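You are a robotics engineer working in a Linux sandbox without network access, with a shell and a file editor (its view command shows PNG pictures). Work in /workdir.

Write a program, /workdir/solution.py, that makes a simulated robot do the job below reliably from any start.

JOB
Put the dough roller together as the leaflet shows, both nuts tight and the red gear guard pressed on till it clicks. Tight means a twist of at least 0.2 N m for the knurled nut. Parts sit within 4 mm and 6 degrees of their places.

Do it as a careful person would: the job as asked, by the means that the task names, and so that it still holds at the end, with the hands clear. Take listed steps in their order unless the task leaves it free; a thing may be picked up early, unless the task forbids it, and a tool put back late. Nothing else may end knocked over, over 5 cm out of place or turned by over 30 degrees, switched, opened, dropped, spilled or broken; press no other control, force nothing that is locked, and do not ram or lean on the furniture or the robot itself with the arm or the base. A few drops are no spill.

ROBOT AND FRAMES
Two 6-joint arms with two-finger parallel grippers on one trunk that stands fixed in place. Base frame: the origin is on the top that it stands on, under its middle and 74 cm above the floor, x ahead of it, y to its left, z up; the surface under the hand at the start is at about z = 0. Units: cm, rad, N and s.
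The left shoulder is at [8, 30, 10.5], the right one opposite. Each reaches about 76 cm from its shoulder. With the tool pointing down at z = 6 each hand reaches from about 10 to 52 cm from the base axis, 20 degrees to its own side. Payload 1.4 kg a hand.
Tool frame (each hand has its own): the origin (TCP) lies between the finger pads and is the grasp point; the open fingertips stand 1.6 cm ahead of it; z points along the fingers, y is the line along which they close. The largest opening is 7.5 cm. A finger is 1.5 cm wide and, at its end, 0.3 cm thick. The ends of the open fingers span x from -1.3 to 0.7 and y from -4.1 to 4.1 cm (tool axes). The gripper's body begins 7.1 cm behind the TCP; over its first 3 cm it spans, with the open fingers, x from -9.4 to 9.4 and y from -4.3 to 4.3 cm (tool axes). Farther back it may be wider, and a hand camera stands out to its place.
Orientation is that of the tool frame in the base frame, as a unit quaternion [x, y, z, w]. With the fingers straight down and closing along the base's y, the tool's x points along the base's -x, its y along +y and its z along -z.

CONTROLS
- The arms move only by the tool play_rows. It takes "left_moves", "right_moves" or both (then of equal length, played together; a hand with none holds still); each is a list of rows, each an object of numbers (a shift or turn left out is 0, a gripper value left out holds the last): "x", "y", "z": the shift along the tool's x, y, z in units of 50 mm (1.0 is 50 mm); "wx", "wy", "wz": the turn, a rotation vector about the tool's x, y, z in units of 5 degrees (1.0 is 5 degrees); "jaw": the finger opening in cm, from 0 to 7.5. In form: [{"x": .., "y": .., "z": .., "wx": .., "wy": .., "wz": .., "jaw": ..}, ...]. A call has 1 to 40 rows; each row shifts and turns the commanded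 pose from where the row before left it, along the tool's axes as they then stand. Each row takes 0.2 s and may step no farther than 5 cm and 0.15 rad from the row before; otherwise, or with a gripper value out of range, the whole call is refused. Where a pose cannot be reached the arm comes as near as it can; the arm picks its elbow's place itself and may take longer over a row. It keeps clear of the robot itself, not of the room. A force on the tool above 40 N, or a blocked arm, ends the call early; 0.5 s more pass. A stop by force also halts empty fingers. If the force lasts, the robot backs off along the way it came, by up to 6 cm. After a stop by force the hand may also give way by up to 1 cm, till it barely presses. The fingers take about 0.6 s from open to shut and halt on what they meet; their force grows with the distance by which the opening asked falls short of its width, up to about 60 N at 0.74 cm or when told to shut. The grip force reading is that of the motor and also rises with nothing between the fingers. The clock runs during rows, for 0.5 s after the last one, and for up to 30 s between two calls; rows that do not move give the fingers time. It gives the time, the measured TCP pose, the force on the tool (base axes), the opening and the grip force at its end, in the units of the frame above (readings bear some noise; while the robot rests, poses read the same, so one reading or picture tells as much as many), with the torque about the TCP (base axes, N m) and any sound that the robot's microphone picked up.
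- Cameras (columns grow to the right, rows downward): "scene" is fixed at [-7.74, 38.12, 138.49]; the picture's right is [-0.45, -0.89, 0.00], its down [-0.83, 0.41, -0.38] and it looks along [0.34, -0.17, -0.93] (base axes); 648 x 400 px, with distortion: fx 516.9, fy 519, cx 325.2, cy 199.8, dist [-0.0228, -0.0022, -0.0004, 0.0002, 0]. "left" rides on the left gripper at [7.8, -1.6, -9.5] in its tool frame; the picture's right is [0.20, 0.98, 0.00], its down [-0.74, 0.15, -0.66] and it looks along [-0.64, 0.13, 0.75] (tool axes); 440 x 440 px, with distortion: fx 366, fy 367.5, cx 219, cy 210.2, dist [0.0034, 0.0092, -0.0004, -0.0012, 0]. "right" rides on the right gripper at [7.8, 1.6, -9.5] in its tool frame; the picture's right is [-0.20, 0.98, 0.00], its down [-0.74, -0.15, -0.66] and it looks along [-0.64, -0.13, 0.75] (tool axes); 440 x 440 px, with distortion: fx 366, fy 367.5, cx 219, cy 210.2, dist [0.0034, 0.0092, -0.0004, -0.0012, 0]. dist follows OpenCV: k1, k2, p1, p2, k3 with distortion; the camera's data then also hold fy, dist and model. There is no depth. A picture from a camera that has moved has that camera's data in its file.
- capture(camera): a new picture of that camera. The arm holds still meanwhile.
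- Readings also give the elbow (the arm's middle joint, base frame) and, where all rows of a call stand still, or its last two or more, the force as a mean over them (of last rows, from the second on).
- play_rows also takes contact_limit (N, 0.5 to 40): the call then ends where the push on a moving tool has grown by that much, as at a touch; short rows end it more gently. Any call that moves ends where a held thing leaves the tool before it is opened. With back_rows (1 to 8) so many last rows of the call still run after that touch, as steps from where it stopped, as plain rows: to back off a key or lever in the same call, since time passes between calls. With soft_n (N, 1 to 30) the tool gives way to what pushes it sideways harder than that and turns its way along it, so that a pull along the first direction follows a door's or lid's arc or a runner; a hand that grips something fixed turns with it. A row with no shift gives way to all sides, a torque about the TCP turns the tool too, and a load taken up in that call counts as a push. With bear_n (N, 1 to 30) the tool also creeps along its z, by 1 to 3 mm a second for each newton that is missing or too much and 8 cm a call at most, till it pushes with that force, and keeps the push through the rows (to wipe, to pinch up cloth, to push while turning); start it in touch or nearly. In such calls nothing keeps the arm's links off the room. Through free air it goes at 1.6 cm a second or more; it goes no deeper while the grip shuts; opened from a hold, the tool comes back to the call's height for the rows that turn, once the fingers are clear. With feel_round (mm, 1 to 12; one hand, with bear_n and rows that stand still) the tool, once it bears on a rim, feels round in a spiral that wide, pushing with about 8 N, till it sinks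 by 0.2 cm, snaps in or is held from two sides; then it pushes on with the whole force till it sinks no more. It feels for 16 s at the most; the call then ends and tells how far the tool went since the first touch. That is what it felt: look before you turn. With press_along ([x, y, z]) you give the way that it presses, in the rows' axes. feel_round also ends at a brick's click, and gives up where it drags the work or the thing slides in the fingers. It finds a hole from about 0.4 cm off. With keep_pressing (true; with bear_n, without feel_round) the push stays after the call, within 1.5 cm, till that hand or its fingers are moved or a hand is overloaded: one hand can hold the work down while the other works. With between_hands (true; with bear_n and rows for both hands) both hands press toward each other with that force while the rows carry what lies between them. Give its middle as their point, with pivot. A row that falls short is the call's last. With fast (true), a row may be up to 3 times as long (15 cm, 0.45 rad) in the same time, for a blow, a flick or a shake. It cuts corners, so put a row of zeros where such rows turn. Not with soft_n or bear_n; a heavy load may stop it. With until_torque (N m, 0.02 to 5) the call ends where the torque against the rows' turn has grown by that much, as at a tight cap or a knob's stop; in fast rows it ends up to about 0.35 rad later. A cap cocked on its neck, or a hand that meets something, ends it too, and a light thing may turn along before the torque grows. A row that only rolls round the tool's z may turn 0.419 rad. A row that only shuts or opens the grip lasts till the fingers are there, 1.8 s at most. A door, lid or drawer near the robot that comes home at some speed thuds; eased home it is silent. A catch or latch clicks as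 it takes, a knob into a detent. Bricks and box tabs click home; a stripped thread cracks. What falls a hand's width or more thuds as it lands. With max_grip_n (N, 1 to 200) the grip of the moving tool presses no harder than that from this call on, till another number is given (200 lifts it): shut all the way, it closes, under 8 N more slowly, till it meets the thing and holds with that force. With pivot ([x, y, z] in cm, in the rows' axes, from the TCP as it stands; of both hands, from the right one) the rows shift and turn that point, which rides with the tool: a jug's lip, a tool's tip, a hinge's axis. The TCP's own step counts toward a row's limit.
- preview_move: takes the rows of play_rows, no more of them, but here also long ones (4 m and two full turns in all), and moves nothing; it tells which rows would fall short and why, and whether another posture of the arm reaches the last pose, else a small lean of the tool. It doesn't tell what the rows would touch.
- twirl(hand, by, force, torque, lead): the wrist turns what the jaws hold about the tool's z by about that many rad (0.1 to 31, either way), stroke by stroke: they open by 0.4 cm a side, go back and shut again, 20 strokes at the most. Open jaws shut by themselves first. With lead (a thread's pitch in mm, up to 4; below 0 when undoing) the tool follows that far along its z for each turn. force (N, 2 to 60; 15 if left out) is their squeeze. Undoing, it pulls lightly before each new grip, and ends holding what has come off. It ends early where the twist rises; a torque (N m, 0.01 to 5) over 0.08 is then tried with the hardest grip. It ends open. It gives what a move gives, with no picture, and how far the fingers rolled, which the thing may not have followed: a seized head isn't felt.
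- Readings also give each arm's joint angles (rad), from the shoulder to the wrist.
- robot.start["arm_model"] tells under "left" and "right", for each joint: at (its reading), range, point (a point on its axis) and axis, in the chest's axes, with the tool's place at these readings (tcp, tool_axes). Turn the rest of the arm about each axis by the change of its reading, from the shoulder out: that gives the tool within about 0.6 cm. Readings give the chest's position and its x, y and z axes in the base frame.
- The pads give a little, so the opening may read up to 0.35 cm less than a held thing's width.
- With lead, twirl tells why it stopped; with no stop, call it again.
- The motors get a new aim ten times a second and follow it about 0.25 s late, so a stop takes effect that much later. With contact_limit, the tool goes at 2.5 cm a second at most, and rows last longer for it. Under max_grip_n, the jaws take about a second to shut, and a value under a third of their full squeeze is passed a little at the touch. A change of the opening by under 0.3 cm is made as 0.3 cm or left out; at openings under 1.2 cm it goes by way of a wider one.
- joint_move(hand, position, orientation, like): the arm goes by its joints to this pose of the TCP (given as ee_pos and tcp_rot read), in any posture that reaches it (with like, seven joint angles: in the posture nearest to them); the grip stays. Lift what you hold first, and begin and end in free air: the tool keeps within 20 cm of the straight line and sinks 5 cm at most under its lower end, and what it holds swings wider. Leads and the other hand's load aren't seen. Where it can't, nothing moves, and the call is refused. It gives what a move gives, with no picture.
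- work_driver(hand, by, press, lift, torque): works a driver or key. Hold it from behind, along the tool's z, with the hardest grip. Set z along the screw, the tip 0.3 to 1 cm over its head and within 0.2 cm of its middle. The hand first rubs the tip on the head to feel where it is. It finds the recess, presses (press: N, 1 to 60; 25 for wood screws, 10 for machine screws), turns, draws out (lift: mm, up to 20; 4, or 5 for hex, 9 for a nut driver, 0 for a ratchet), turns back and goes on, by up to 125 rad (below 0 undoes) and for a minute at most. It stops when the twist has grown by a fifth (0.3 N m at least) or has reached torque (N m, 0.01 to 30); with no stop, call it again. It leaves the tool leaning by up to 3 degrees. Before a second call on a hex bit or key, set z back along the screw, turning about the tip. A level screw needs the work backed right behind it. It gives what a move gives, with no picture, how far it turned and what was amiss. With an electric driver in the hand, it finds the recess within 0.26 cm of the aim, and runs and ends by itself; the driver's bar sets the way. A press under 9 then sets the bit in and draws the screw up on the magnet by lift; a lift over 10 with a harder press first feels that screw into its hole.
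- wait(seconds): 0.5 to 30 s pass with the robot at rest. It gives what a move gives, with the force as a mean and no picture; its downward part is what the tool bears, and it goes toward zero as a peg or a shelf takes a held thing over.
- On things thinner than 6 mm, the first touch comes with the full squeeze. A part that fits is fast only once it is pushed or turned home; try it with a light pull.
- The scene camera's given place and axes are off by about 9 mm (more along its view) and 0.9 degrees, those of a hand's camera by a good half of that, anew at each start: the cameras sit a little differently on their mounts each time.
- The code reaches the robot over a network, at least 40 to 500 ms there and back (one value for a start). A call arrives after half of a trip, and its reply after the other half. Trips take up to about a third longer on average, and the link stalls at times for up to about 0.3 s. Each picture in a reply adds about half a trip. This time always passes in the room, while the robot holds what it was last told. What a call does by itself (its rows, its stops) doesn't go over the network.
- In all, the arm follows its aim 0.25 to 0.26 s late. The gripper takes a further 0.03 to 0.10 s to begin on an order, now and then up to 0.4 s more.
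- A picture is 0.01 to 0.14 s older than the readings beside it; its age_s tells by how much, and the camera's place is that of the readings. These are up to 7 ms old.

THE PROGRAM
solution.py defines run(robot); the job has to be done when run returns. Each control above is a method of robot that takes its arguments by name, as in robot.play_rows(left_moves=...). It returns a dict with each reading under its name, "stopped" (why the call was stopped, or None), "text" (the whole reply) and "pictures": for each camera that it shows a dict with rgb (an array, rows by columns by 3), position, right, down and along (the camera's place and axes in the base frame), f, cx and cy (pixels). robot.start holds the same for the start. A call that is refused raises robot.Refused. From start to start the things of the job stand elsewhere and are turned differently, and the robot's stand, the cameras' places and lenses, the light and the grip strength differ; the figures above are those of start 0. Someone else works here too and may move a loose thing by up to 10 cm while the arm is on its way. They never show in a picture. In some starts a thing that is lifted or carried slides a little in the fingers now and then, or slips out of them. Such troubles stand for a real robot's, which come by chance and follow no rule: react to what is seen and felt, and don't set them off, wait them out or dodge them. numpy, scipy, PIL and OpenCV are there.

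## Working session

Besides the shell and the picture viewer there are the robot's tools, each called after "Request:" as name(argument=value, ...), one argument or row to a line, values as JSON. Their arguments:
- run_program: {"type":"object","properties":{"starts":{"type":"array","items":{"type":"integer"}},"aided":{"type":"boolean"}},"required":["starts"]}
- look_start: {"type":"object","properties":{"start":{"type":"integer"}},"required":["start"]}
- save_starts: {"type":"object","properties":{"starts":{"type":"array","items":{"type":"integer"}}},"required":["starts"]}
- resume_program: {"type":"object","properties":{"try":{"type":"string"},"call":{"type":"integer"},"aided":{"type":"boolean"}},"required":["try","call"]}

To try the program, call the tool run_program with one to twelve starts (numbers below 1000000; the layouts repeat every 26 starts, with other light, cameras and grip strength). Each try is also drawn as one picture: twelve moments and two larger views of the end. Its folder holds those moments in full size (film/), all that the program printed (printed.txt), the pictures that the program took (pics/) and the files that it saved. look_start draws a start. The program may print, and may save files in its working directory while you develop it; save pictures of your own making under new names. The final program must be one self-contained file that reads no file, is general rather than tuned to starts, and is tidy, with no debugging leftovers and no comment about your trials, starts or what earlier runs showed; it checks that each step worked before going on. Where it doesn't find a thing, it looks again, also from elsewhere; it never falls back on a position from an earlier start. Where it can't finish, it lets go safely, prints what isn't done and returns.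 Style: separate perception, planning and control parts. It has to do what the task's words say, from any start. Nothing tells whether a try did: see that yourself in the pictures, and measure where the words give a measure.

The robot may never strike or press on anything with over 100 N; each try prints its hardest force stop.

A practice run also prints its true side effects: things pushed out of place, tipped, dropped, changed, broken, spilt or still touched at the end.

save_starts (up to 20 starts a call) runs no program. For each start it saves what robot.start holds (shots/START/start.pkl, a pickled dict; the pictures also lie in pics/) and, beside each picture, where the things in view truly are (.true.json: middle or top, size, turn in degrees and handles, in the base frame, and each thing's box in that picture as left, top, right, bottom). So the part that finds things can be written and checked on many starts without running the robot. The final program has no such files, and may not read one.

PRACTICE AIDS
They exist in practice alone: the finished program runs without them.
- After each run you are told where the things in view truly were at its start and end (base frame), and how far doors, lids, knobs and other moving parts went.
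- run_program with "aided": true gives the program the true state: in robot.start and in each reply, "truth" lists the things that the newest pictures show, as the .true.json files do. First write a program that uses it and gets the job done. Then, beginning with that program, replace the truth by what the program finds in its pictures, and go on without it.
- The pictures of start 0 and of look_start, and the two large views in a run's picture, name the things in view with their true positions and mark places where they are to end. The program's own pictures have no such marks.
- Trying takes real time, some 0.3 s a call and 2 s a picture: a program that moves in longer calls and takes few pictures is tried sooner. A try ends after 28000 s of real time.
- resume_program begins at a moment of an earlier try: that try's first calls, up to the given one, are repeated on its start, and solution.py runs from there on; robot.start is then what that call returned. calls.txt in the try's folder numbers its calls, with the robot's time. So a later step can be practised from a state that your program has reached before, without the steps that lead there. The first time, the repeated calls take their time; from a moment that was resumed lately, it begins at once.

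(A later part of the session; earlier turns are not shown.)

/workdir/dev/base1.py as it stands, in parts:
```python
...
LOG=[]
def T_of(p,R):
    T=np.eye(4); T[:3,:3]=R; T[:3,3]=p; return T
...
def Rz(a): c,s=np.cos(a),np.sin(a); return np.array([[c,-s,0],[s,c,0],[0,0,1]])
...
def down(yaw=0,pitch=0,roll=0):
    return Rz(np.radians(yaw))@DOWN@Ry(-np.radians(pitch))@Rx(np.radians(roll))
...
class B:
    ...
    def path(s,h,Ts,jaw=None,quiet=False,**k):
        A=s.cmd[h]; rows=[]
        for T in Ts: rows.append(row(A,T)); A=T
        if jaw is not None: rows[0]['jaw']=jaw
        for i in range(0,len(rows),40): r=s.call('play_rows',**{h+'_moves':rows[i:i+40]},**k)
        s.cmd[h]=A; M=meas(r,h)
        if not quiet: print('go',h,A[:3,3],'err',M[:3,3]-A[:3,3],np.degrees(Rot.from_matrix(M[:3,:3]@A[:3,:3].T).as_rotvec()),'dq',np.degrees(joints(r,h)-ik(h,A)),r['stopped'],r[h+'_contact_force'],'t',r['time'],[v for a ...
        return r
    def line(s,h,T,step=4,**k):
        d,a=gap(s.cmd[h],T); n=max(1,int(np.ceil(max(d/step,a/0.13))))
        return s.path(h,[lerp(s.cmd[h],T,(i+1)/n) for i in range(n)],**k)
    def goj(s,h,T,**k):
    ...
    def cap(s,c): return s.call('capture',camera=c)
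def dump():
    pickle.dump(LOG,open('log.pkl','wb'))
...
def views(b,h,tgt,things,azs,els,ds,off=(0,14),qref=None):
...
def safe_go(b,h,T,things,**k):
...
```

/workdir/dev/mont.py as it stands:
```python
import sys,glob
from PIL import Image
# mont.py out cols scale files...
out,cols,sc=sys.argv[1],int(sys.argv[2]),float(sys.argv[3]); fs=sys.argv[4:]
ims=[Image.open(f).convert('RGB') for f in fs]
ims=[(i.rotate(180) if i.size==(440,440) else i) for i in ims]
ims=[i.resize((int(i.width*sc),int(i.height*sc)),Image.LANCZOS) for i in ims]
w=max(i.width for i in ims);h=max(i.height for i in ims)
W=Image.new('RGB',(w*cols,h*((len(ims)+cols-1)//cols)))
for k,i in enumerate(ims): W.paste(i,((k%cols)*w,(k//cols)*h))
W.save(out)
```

```bash
cd /workdir; python3 dev/mont.py /tmp/a.png 4 1.1 $(ls runs/006_start0/pics/0*_right.png | tail -n +2)
cat > exp/e3.py <<'EOF'
def run(robot):
    b=B(robot); th=robot.start['truth']
    F=T_of([27.2,17.2,0],Rz(np.radians(6)))
    try:
        h='left'
        b.goj(h,T_of([38,30,24],down(0,30)))
        for tgt,azs,els,ds in (([27.2,17.2,5],range(-180,180,40),(35,55,75),(30,34,38)),
                               ((F@[6,0,8,1])[:3],range(-150,150,50),(35,60),(17,20,23)),
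                               ((F@[-6,0,8,1])[:3],range(-150,150,50),(35,60),(17,20,23)),
                               ([49,41,4],(-30,10,50),(25,50,75),(26,30)),
                               ([47,31.5,4.6],(-10,30,70),(30,60),(15,18,21)),
                               ([50.6,53,4.6],(0,30,70),(30,60),(18,21)),
                               ([24.3,39.5,1],(30,),(30,50,70),(15,17)),
                               ([20.7,52.4,6],(0,40,80,120),(25,55),(21,24)),
                               ([44.7,8.1,1.2],(-80,-30,10),(35,60),(15,17)),
                               ([56.2,12.6,1],(-70,-20,30),(35,65),(20,24)),
                               ):
            for az,el,d,roll,T in views(b,h,tgt,th,azs,els,ds,off=(0,9)):
                if safe_go(b,h,T,th): b.cap(h); print(h,len(LOG),tgt,az,el,d,roll)
        safe_go(b,h,T_of([20,55,24],down(60,30)),th)
        h='right'
        b.goj(h,T_of([38,-30,24],down(0,30)))
        for tgt,azs,els,ds in (([38.7,-19.5,2],(-40,0,40,80),(35,60),(16,18)),
                               ([31.6,-13.8,1],(0,50,100),(35,65),(16,18)),
                               ([48.4,-10.3,1],(0,50),(40,65),(24,28)),
                               ):
            for az,el,d,roll,T in views(b,h,tgt,th,azs,els,ds,off=(0,9)):
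                if safe_go(b,h,T,th): b.cap(h); print(h,len(LOG),tgt,az,el,d,roll)
        safe_go(b,h,T_of([20,-55,24],down(-60,30)),th)
        b.cap('scene')
    finally: dump()
EOF
cat dev/base1.py exp/e3.py > solution.py
```

```text
(no output)
```

View /tmp/a.png

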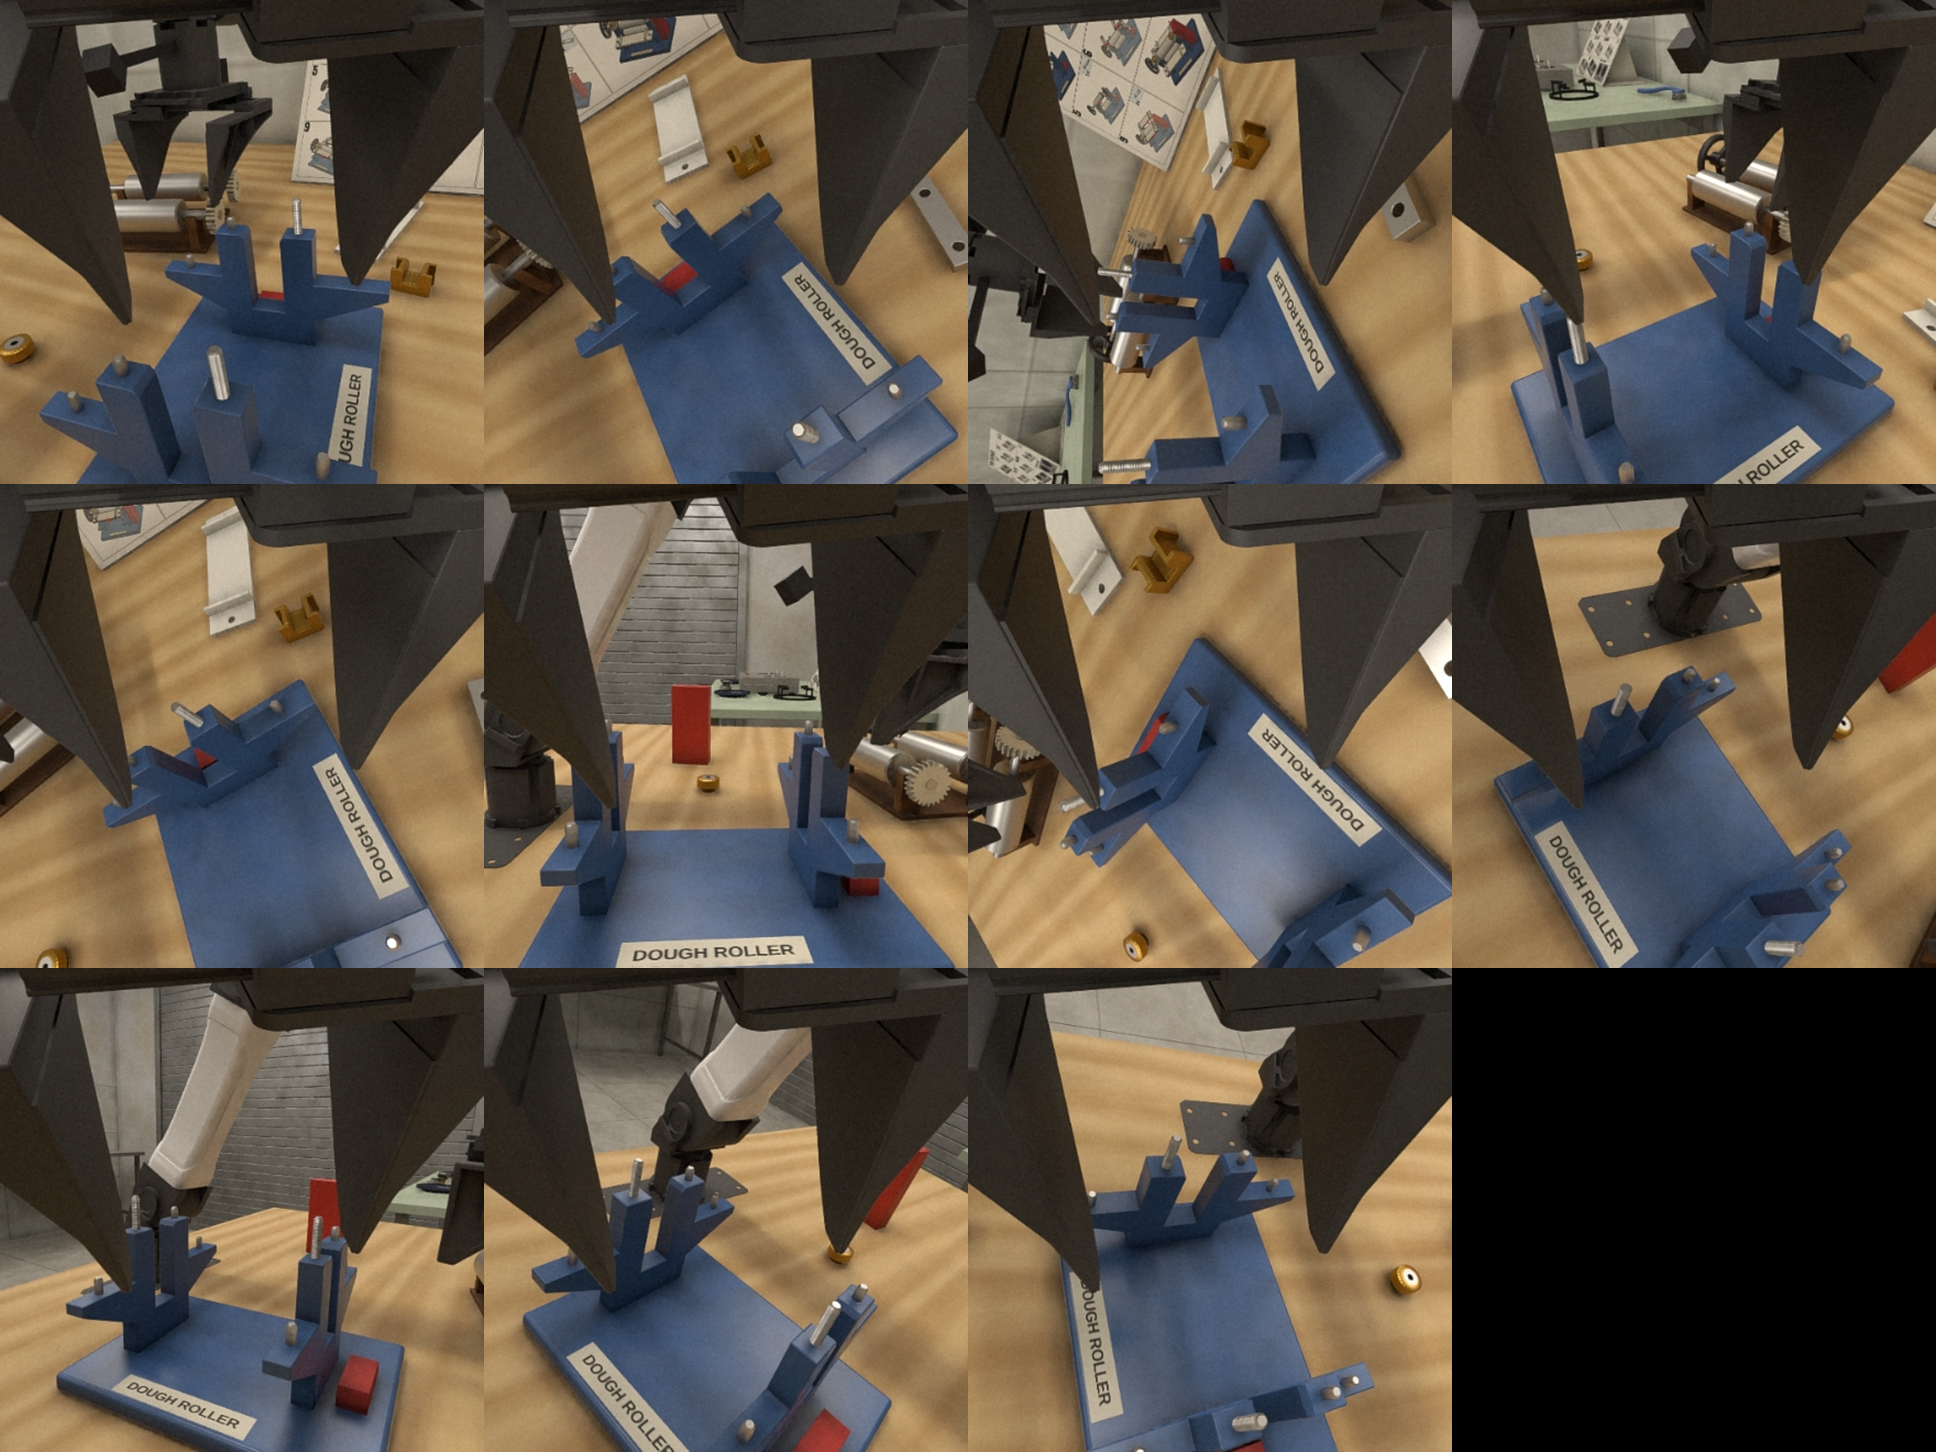

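Request:
run_program(
  starts=[0],
  aided=true,
)

```text
start 0: the program ran to its end; ended at 164 s after 111 calls; force stops 0; side effects: none; picture: runs/007_start0/film.png
truly, at the start (base frame, cm): roller frame middle [27.2, 17.2, 6.9], turned 6.0 degrees; short bearing middle [44.7, 8.1, 1.2], turned 172.0 degrees; tall bearing middle [12.9, -16.4, 2.1], turned 131.0 degrees; bearing cap middle [31.6, -13.8, 0.6], turned 146.0 degrees; short bearing middle [36.9, -27.8, 1.2], turned 112.0 degrees; tall bearing middle [38.7, -19.5, 2.1], turned 130.0 degrees; bearing cap middle [28.9, -0.5, 0.6], turned 78.0 degrees; plain roll middle [44.7, 39.1, 4.6], turned -78.0 degrees; handwheel roll middle [53.0, 43.2, 4.6], turned -78.0 degrees; feed plate middle [60.1, -13.0, 0.9], turned -74.0 degrees; feed plate middle [56.2, 12.6, 0.9], turned 168.0 degrees; knurled nut middle [17.9, 0.3, 0.9], turned -168.0 degrees; knurled nut middle [24.3, 39.5, 0.9], turned -46.0 degrees; gear guard middle [20.7, 52.4, 6.0], turned -96.0 degrees; roll rest middle [49.0, 41.1, 2.4], turned -78.0 degrees; plate rest middle [48.4, -10.3, 0.6], turned -85.0 degrees
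truly, at the end (base frame, cm): roller frame middle [27.2, 17.2, 6.9], turned 6.0 degrees; short bearing middle [44.7, 8.1, 1.2], turned 172.0 degrees; tall bearing middle [12.9, -16.4, 2.1], turned 131.0 degrees; bearing cap middle [31.6, -13.8, 0.6], turned 146.0 degrees; short bearing middle [36.9, -27.8, 1.2], turned 112.0 degrees; tall bearing middle [46.7, -20.5, 2.1], turned 126.0 degrees; bearing cap middle [28.9, -0.5, 0.6], turned 78.0 degrees; plain roll middle [44.7, 39.1, 4.6], turned -78.0 degrees; handwheel roll middle [53.0, 43.2, 4.6], turned -78.0 degrees; feed plate middle [60.1, -13.0, 0.9], turned -74.0 degrees; feed plate middle [56.2, 12.6, 0.9], turned 168.0 degrees; knurled nut middle [17.9, 0.3, 0.9], turned -168.0 degrees; gear guard middle [20.7, 52.4, 6.0], turned -96.0 degrees; roll rest middle [49.0, 41.1, 2.4], turned -78.0 degrees
go left [38. 30. 24.] err [-0.07 -0.01 -0.07] [-0.08  0.57 -0.14] dq [ 0.    0.3  -0.35  0.51 -0.1  -0.11] None [4.2, -0.6, 3.3] t 1.6 []
left 4 [27.2, 17.2, 5] -140 75 30 90
left 7 [27.2, 17.2, 5] -100 75 30 50
left 9 [27.2, 17.2, 5] -60 35 30 20
left 12 [27.2, 17.2, 5] -60 55 30 50
left 14 [27.2, 17.2, 5] -60 75 30 100
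left 17 [27.2, 17.2, 5] -20 75 30 -120
left 19 [27.2, 17.2, 5] 20 55 30 -30
left 21 [27.2, 17.2, 5] 20 75 30 -60
left 23 [27.2, 17.2, 5] 60 75 30 -30
left 26 [49, 41, 4] -30 25 26 0
left 28 [49, 41, 4] -30 50 26 10
left 30 [49, 41, 4] -30 75 26 50
left 32 [49, 41, 4] 10 25 26 0
left 34 [49, 41, 4] 10 50 26 0
left 36 [49, 41, 4] 10 75 26 90
left 38 [49, 41, 4] 50 50 26 -10
left 40 [49, 41, 4] 50 75 26 -60
left 43 [47, 31.5, 4.6] -10 30 21 -70
left 46 [47, 31.5, 4.6] -10 60 21 20
left 48 [47, 31.5, 4.6] 30 60 21 -20
left 50 [47, 31.5, 4.6] 70 60 21 -10
left 52 [24.3, 39.5, 1] 30 70 17 0
left 55 [20.7, 52.4, 6] 0 25 21 0
left 58 [20.7, 52.4, 6] 0 55 24 0
left 61 [20.7, 52.4, 6] 40 25 21 0
left 63 [20.7, 52.4, 6] 40 55 24 0
left 65 [20.7, 52.4, 6] 80 25 21 0
left 68 [20.7, 52.4, 6] 80 55 21 -70
left 71 [20.7, 52.4, 6] 120 25 21 0
left 74 [20.7, 52.4, 6] 120 55 21 -70
left 77 [56.2, 12.6, 1] -70 35 24 0
left 79 [56.2, 12.6, 1] -70 65 20 30
left 81 [56.2, 12.6, 1] -20 65 20 70
left 84 [56.2, 12.6, 1] 30 35 24 -30
left 87 [56.2, 12.6, 1] 30 65 20 -40
go right [ 38. -30.  24.] err [0.17 0.04 0.06] [0.19 0.2  0.17] dq [ 0.    0.64 -0.75  0.46 -0.22 -0.11] None [-1.7, 1.1, -1.4] t 134.6 []
right 92 [31.6, -13.8, 1] 0 35 18 0
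right 94 [31.6, -13.8, 1] 0 65 18 0
right 96 [31.6, -13.8, 1] 50 35 18 0
right 98 [31.6, -13.8, 1] 50 65 18 0
right 100 [31.6, -13.8, 1] 100 35 18 0
right 102 [31.6, -13.8, 1] 100 65 18 0
right 104 [48.4, -10.3, 1] 0 40 24 0
right 106 [48.4, -10.3, 1] 0 65 24 40
right 108 [48.4, -10.3, 1] 50 40 24 0
right 110 [48.4, -10.3, 1] 50 65 24 -40
```

```bash
cd /workdir; fs=($(ls runs/007_start0/pics/*_left.png | tail -n +2)); echo ${#fs[@]}; echo ${fs[@]##*/}; python3 dev/mont.py /tmp/a.png 4 1.1 ${fs[@]:9:12}; python3 dev/mont.py /tmp/b.png 4 1.1 ${fs[@]:21:12} ; ls runs/007_start0/pics/*_right.png | xargs -n1 basename | tr '\n' ' '; python3 dev/mont.py /tmp/c.png 4 1.1 $(ls runs/007_start0/pics/*_right.png | tail -n +2) ${fs[@]:33:2}
```

```text
35
004_left.png 008_left.png 011_left.png 014_left.png 017_left.png 021_left.png 023_left.png 025_left.png 028_left.png 032_left.png 034_left.png 036_left.png 039_left.png 041_left.png 044_left.png 046_left.png 049_left.png 052_left.png 056_left.png 059_left.png 061_left.png 063_left.png 067_left.png 070_left.png 074_left.png 076_left.png 079_left.png 082_left.png 086_left.png 090_left.png 094_left.png 096_left.png 098_left.png 102_left.png 105_left.png
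000_right.png 111_right.png 114_right.png 116_right.png 118_right.png 120_right.png 123_right.png 125_right.png 127_right.png 130_right.png 132_right.png 
```

View /tmp/a.png

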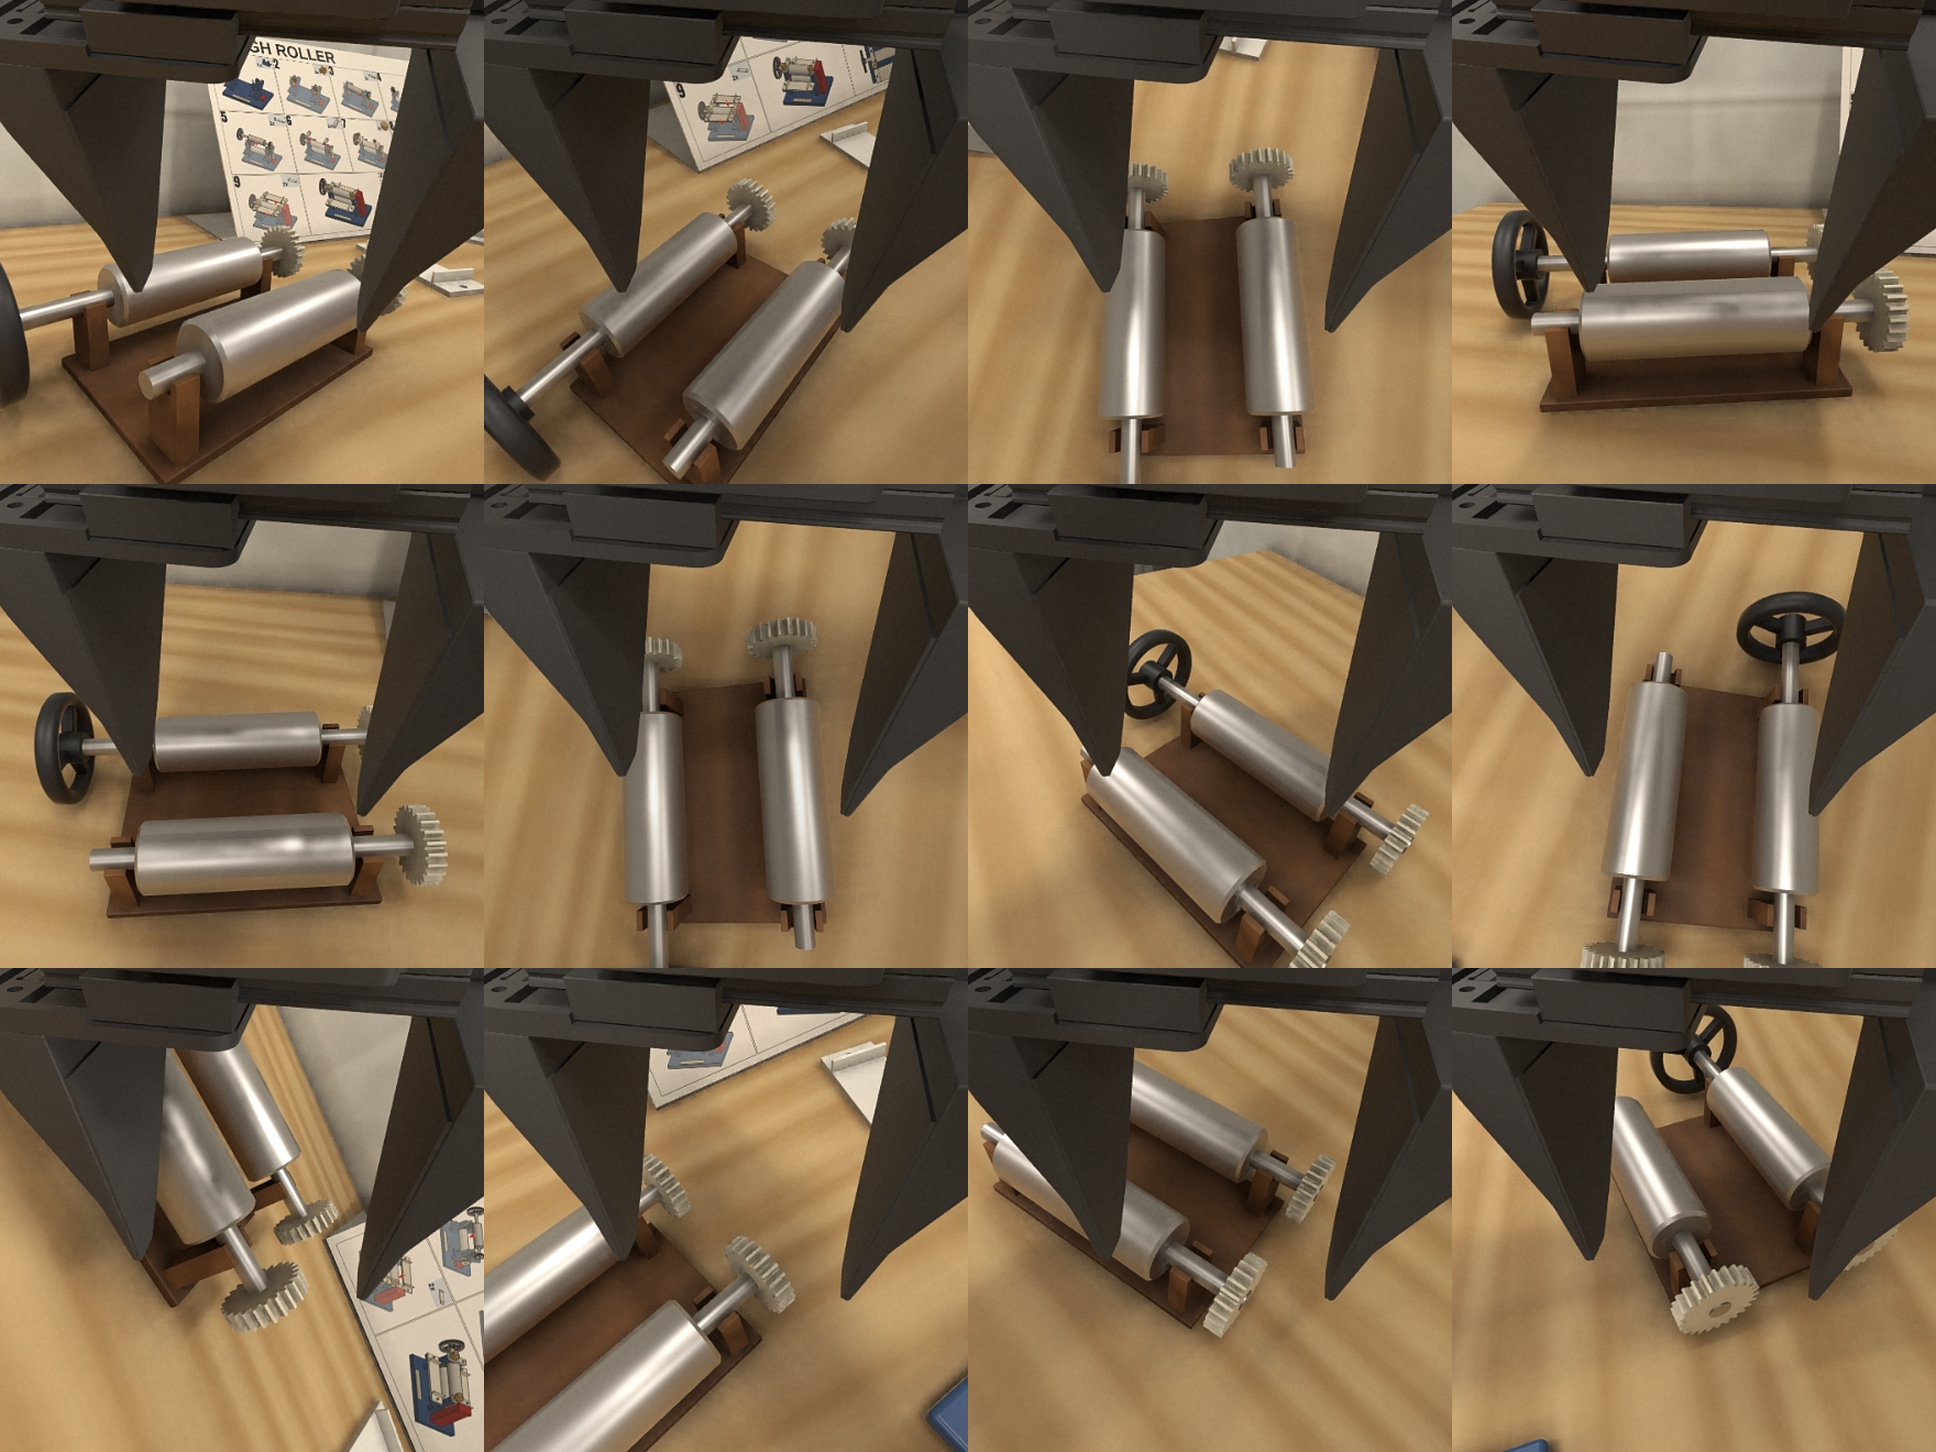

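View /tmp/b.png

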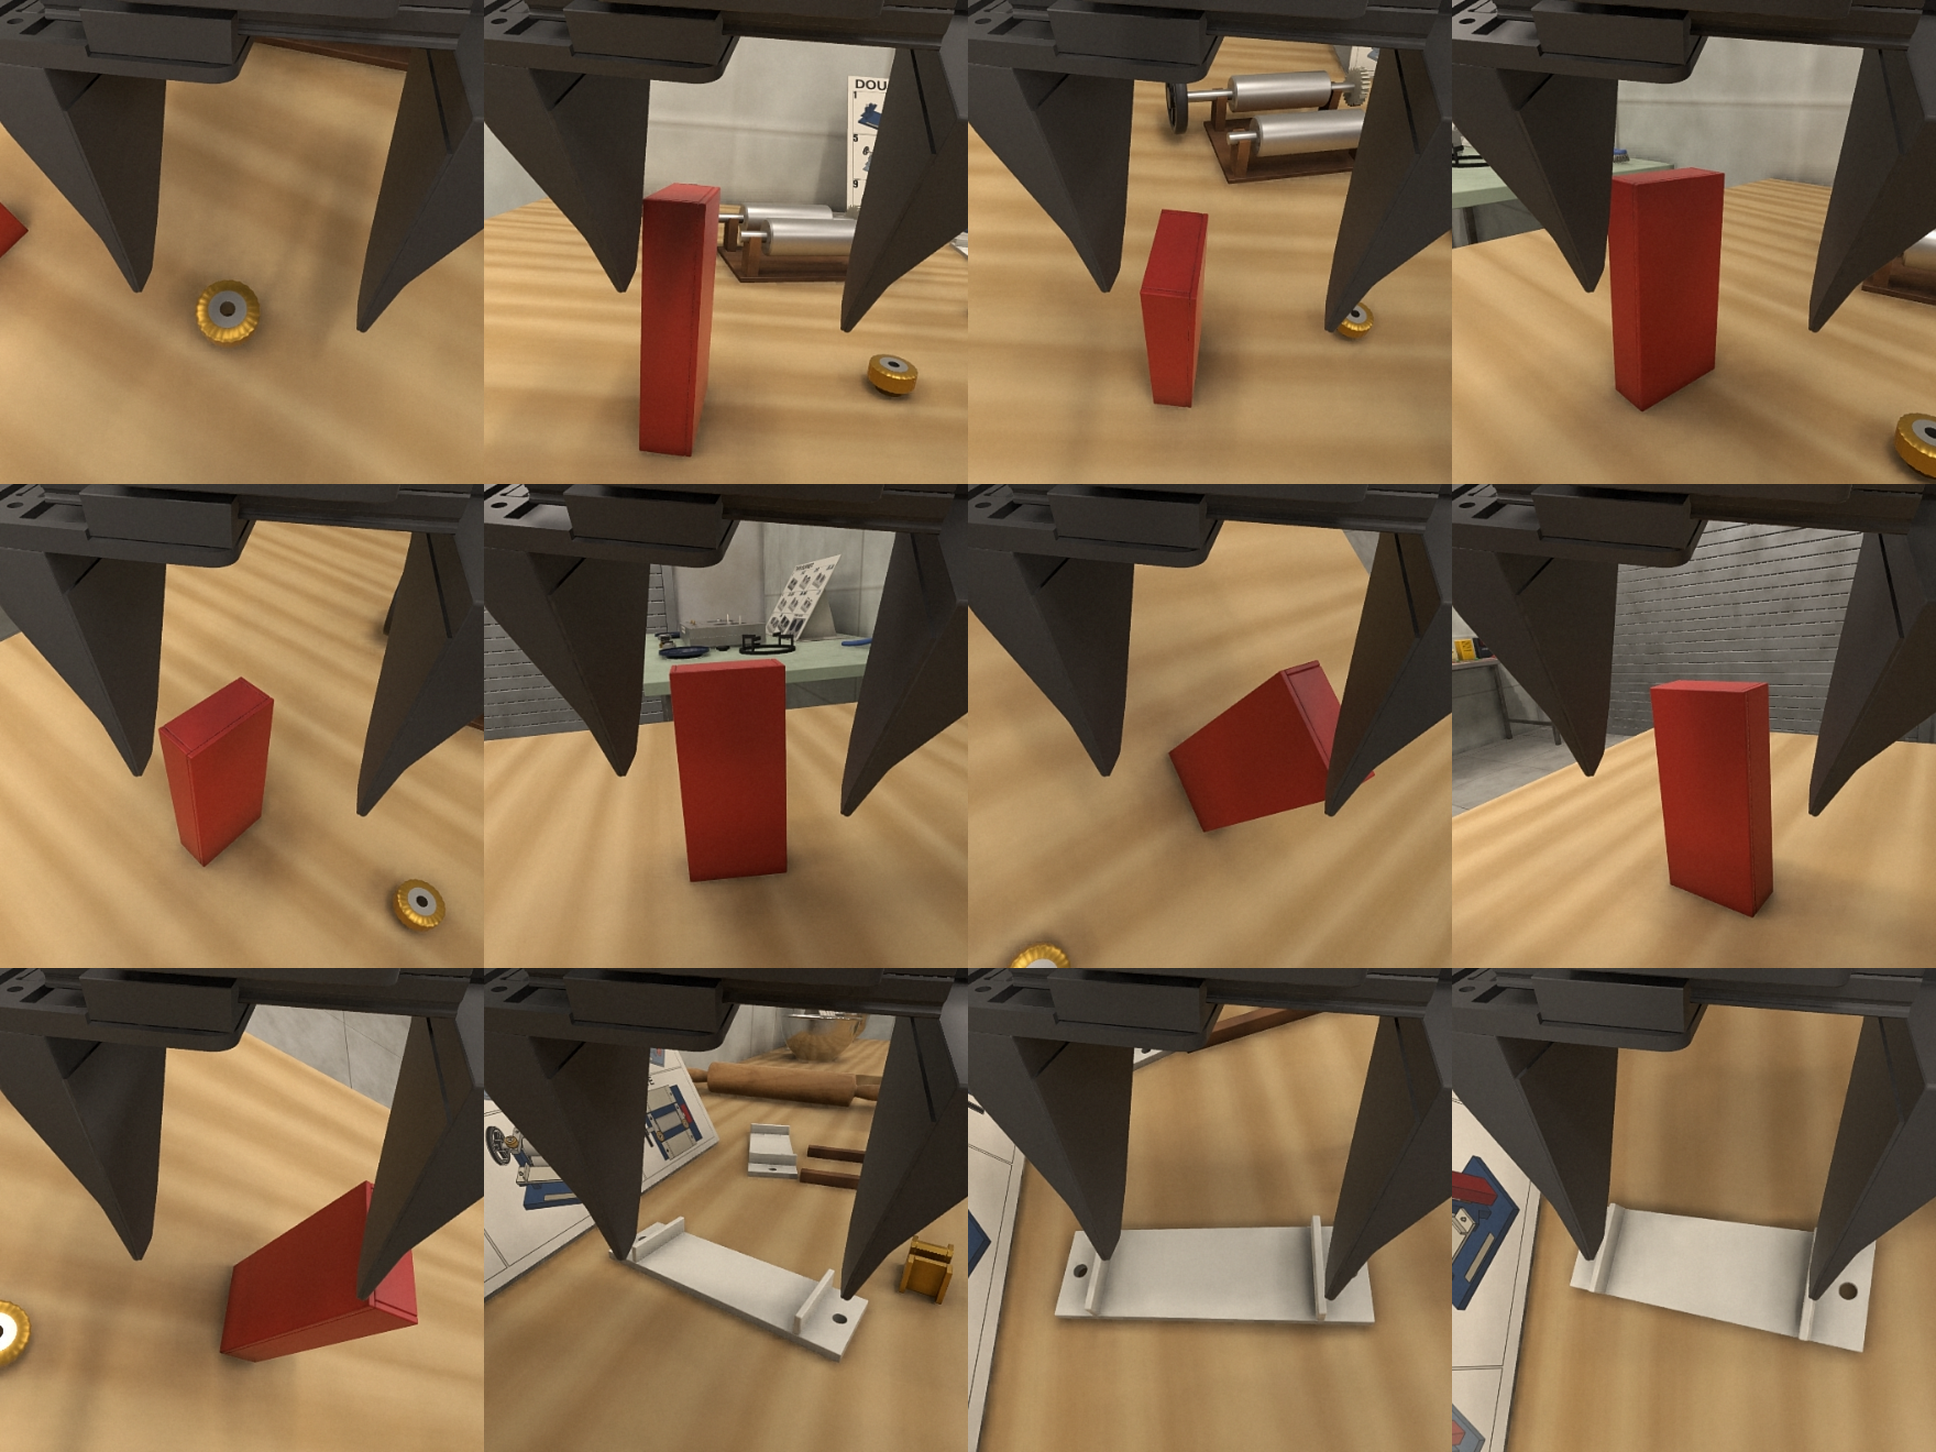

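View /tmp/c.png

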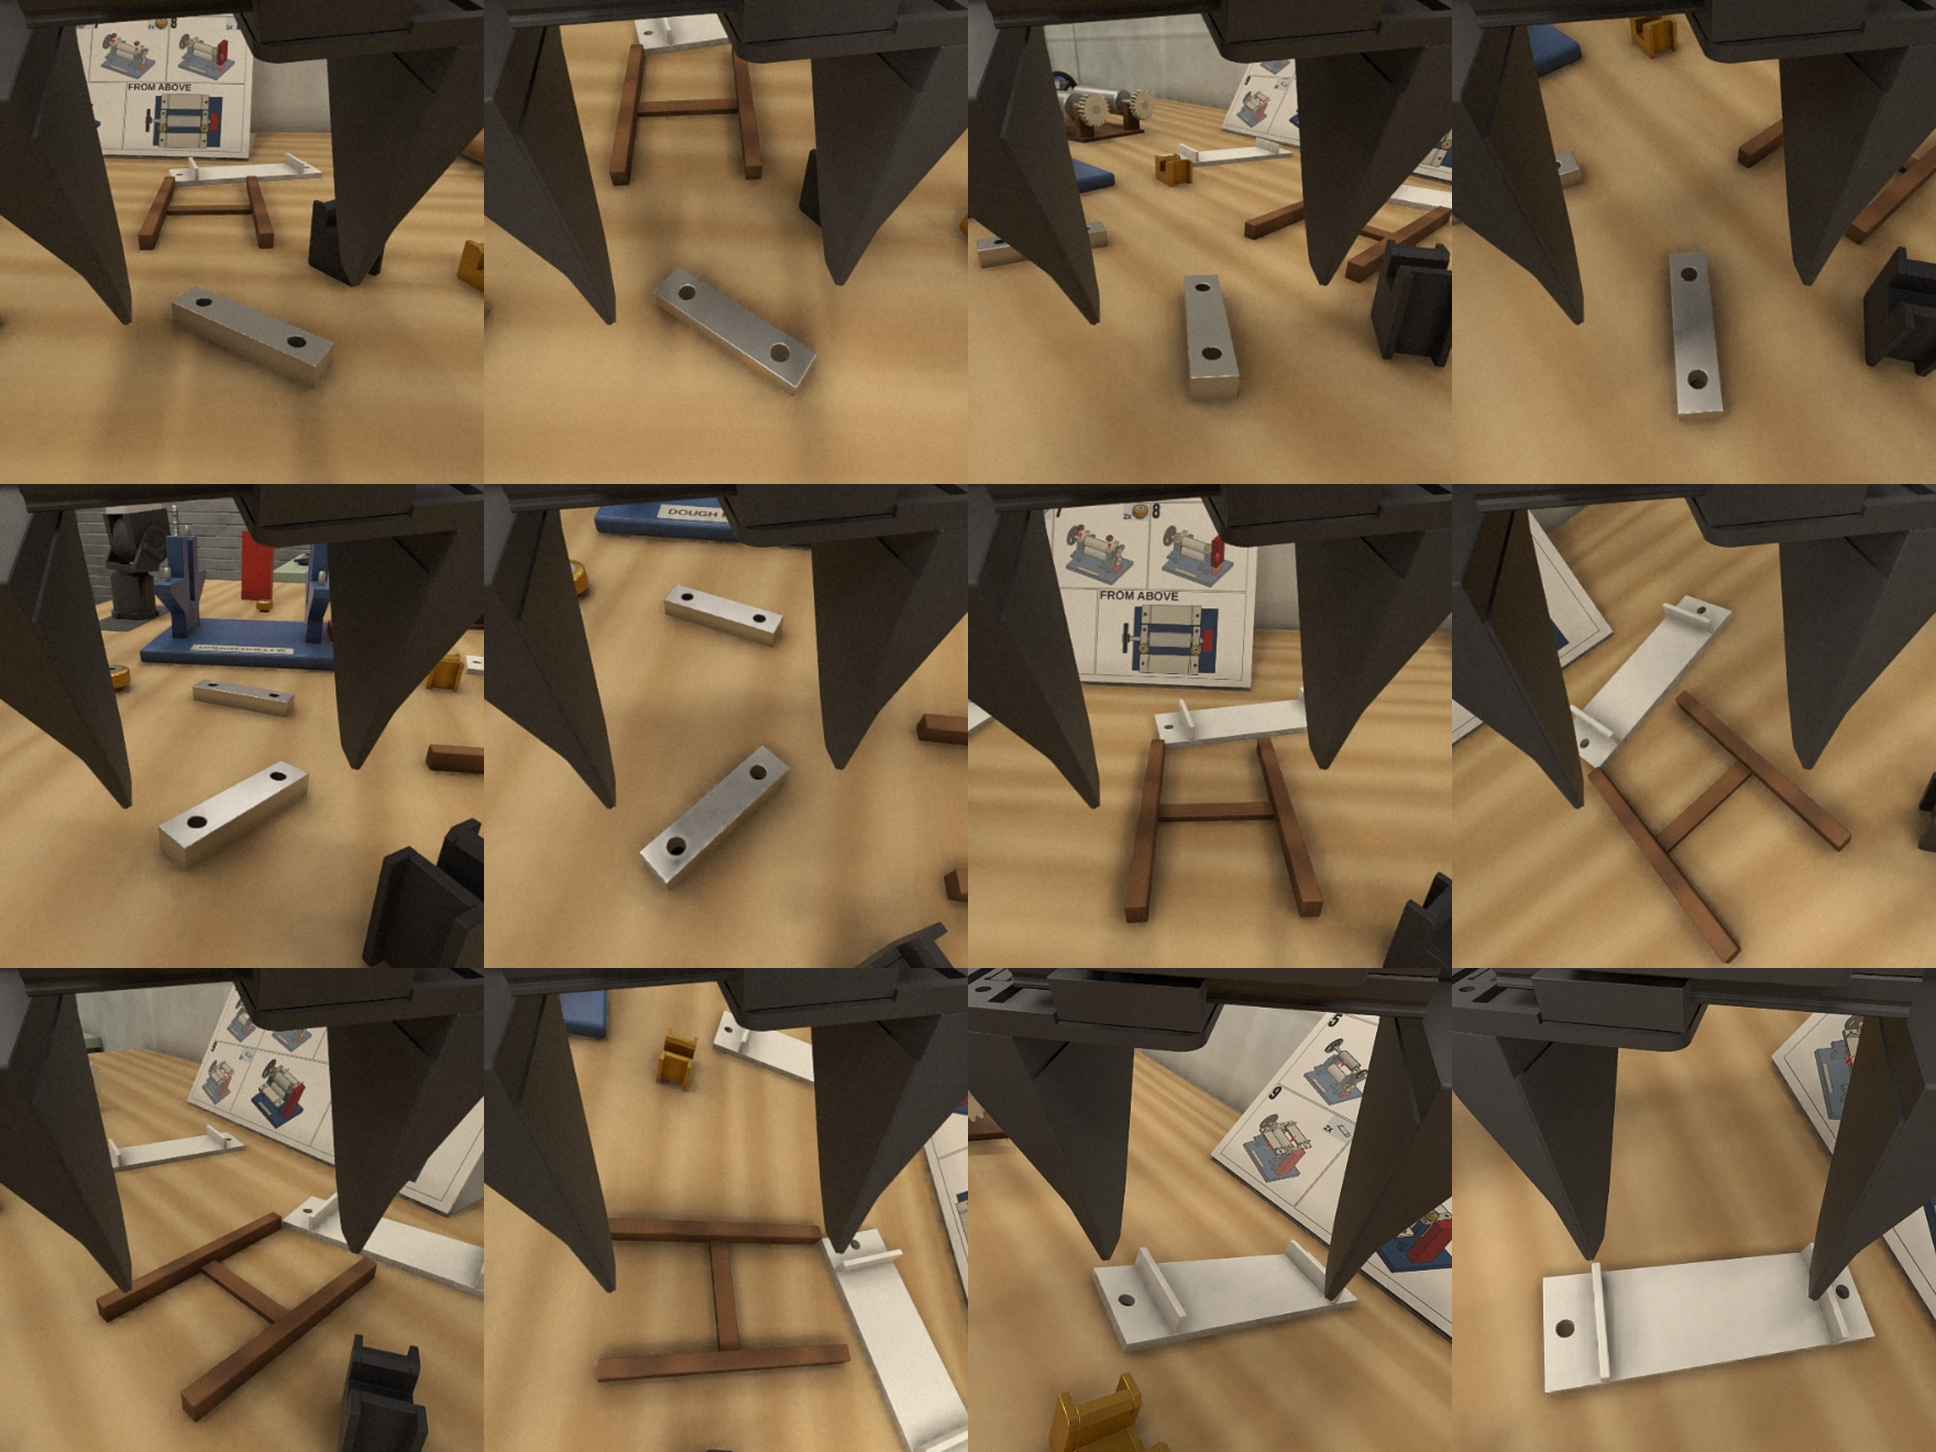

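```bash
cd /workdir; cat > dev/zoom.py <<'EOF'
import sys,cv2,numpy as np
def zoom(f,box,sc,grid=20):
    im=cv2.imread(f); x0,y0,x1,y1=box
    c=cv2.resize(im[y0:y1,x0:x1],None,fx=sc,fy=sc,interpolation=cv2.INTER_CUBIC)
    c=(255*(c/255.)**0.75).astype(np.uint8)
    for x in range((x0//grid+1)*grid,x1,grid):
        X=int((x-x0+.5)*sc); cv2.line(c,(X,0),(X,6),(0,255,255)); cv2.putText(c,str(x),(X-12,18),0,0.4,(0,255,255))
    for y in range((y0//grid+1)*grid,y1,grid):
        Y=int((y-y0+.5)*sc); cv2.line(c,(0,Y),(6,Y),(0,255,255)); cv2.putText(c,str(y),(8,Y+4),0,0.4,(0,255,255))
    return c
def tile(ims,cols):
    h=max(i.shape[0] for i in ims); w=max(i.shape[1] for i in ims)
    W=np.zeros((h*((len(ims)+cols-1)//cols),w*cols,3),np.uint8)
    for k,i in enumerate(ims): W[(k//cols)*h:(k//cols)*h+i.shape[0],(k%cols)*w:(k%cols)*w+i.shape[1]]=i
    return W
EOF
python3 -c "
import sys,glob; sys.path.insert(0,'dev')
from zoom import *
r=sorted(glob.glob('runs/006_start0/pics/*_right.png'))[1:]
print(r)
ims=[zoom(r[0],(70,0,420,280),2.6),zoom(r[8],(30,0,400,280),2.6)]
cv2.imwrite('/tmp/a.png',tile(ims,2))
"
```

```text
['runs/006_start0/pics/004_right.png', 'runs/006_start0/pics/007_right.png', 'runs/006_start0/pics/010_right.png', 'runs/006_start0/pics/014_right.png', 'runs/006_start0/pics/018_right.png', 'runs/006_start0/pics/022_right.png', 'runs/006_start0/pics/026_right.png', 'runs/006_start0/pics/030_right.png', 'runs/006_start0/pics/033_right.png', 'runs/006_start0/pics/037_right.png', 'runs/006_start0/pics/040_right.png']
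```

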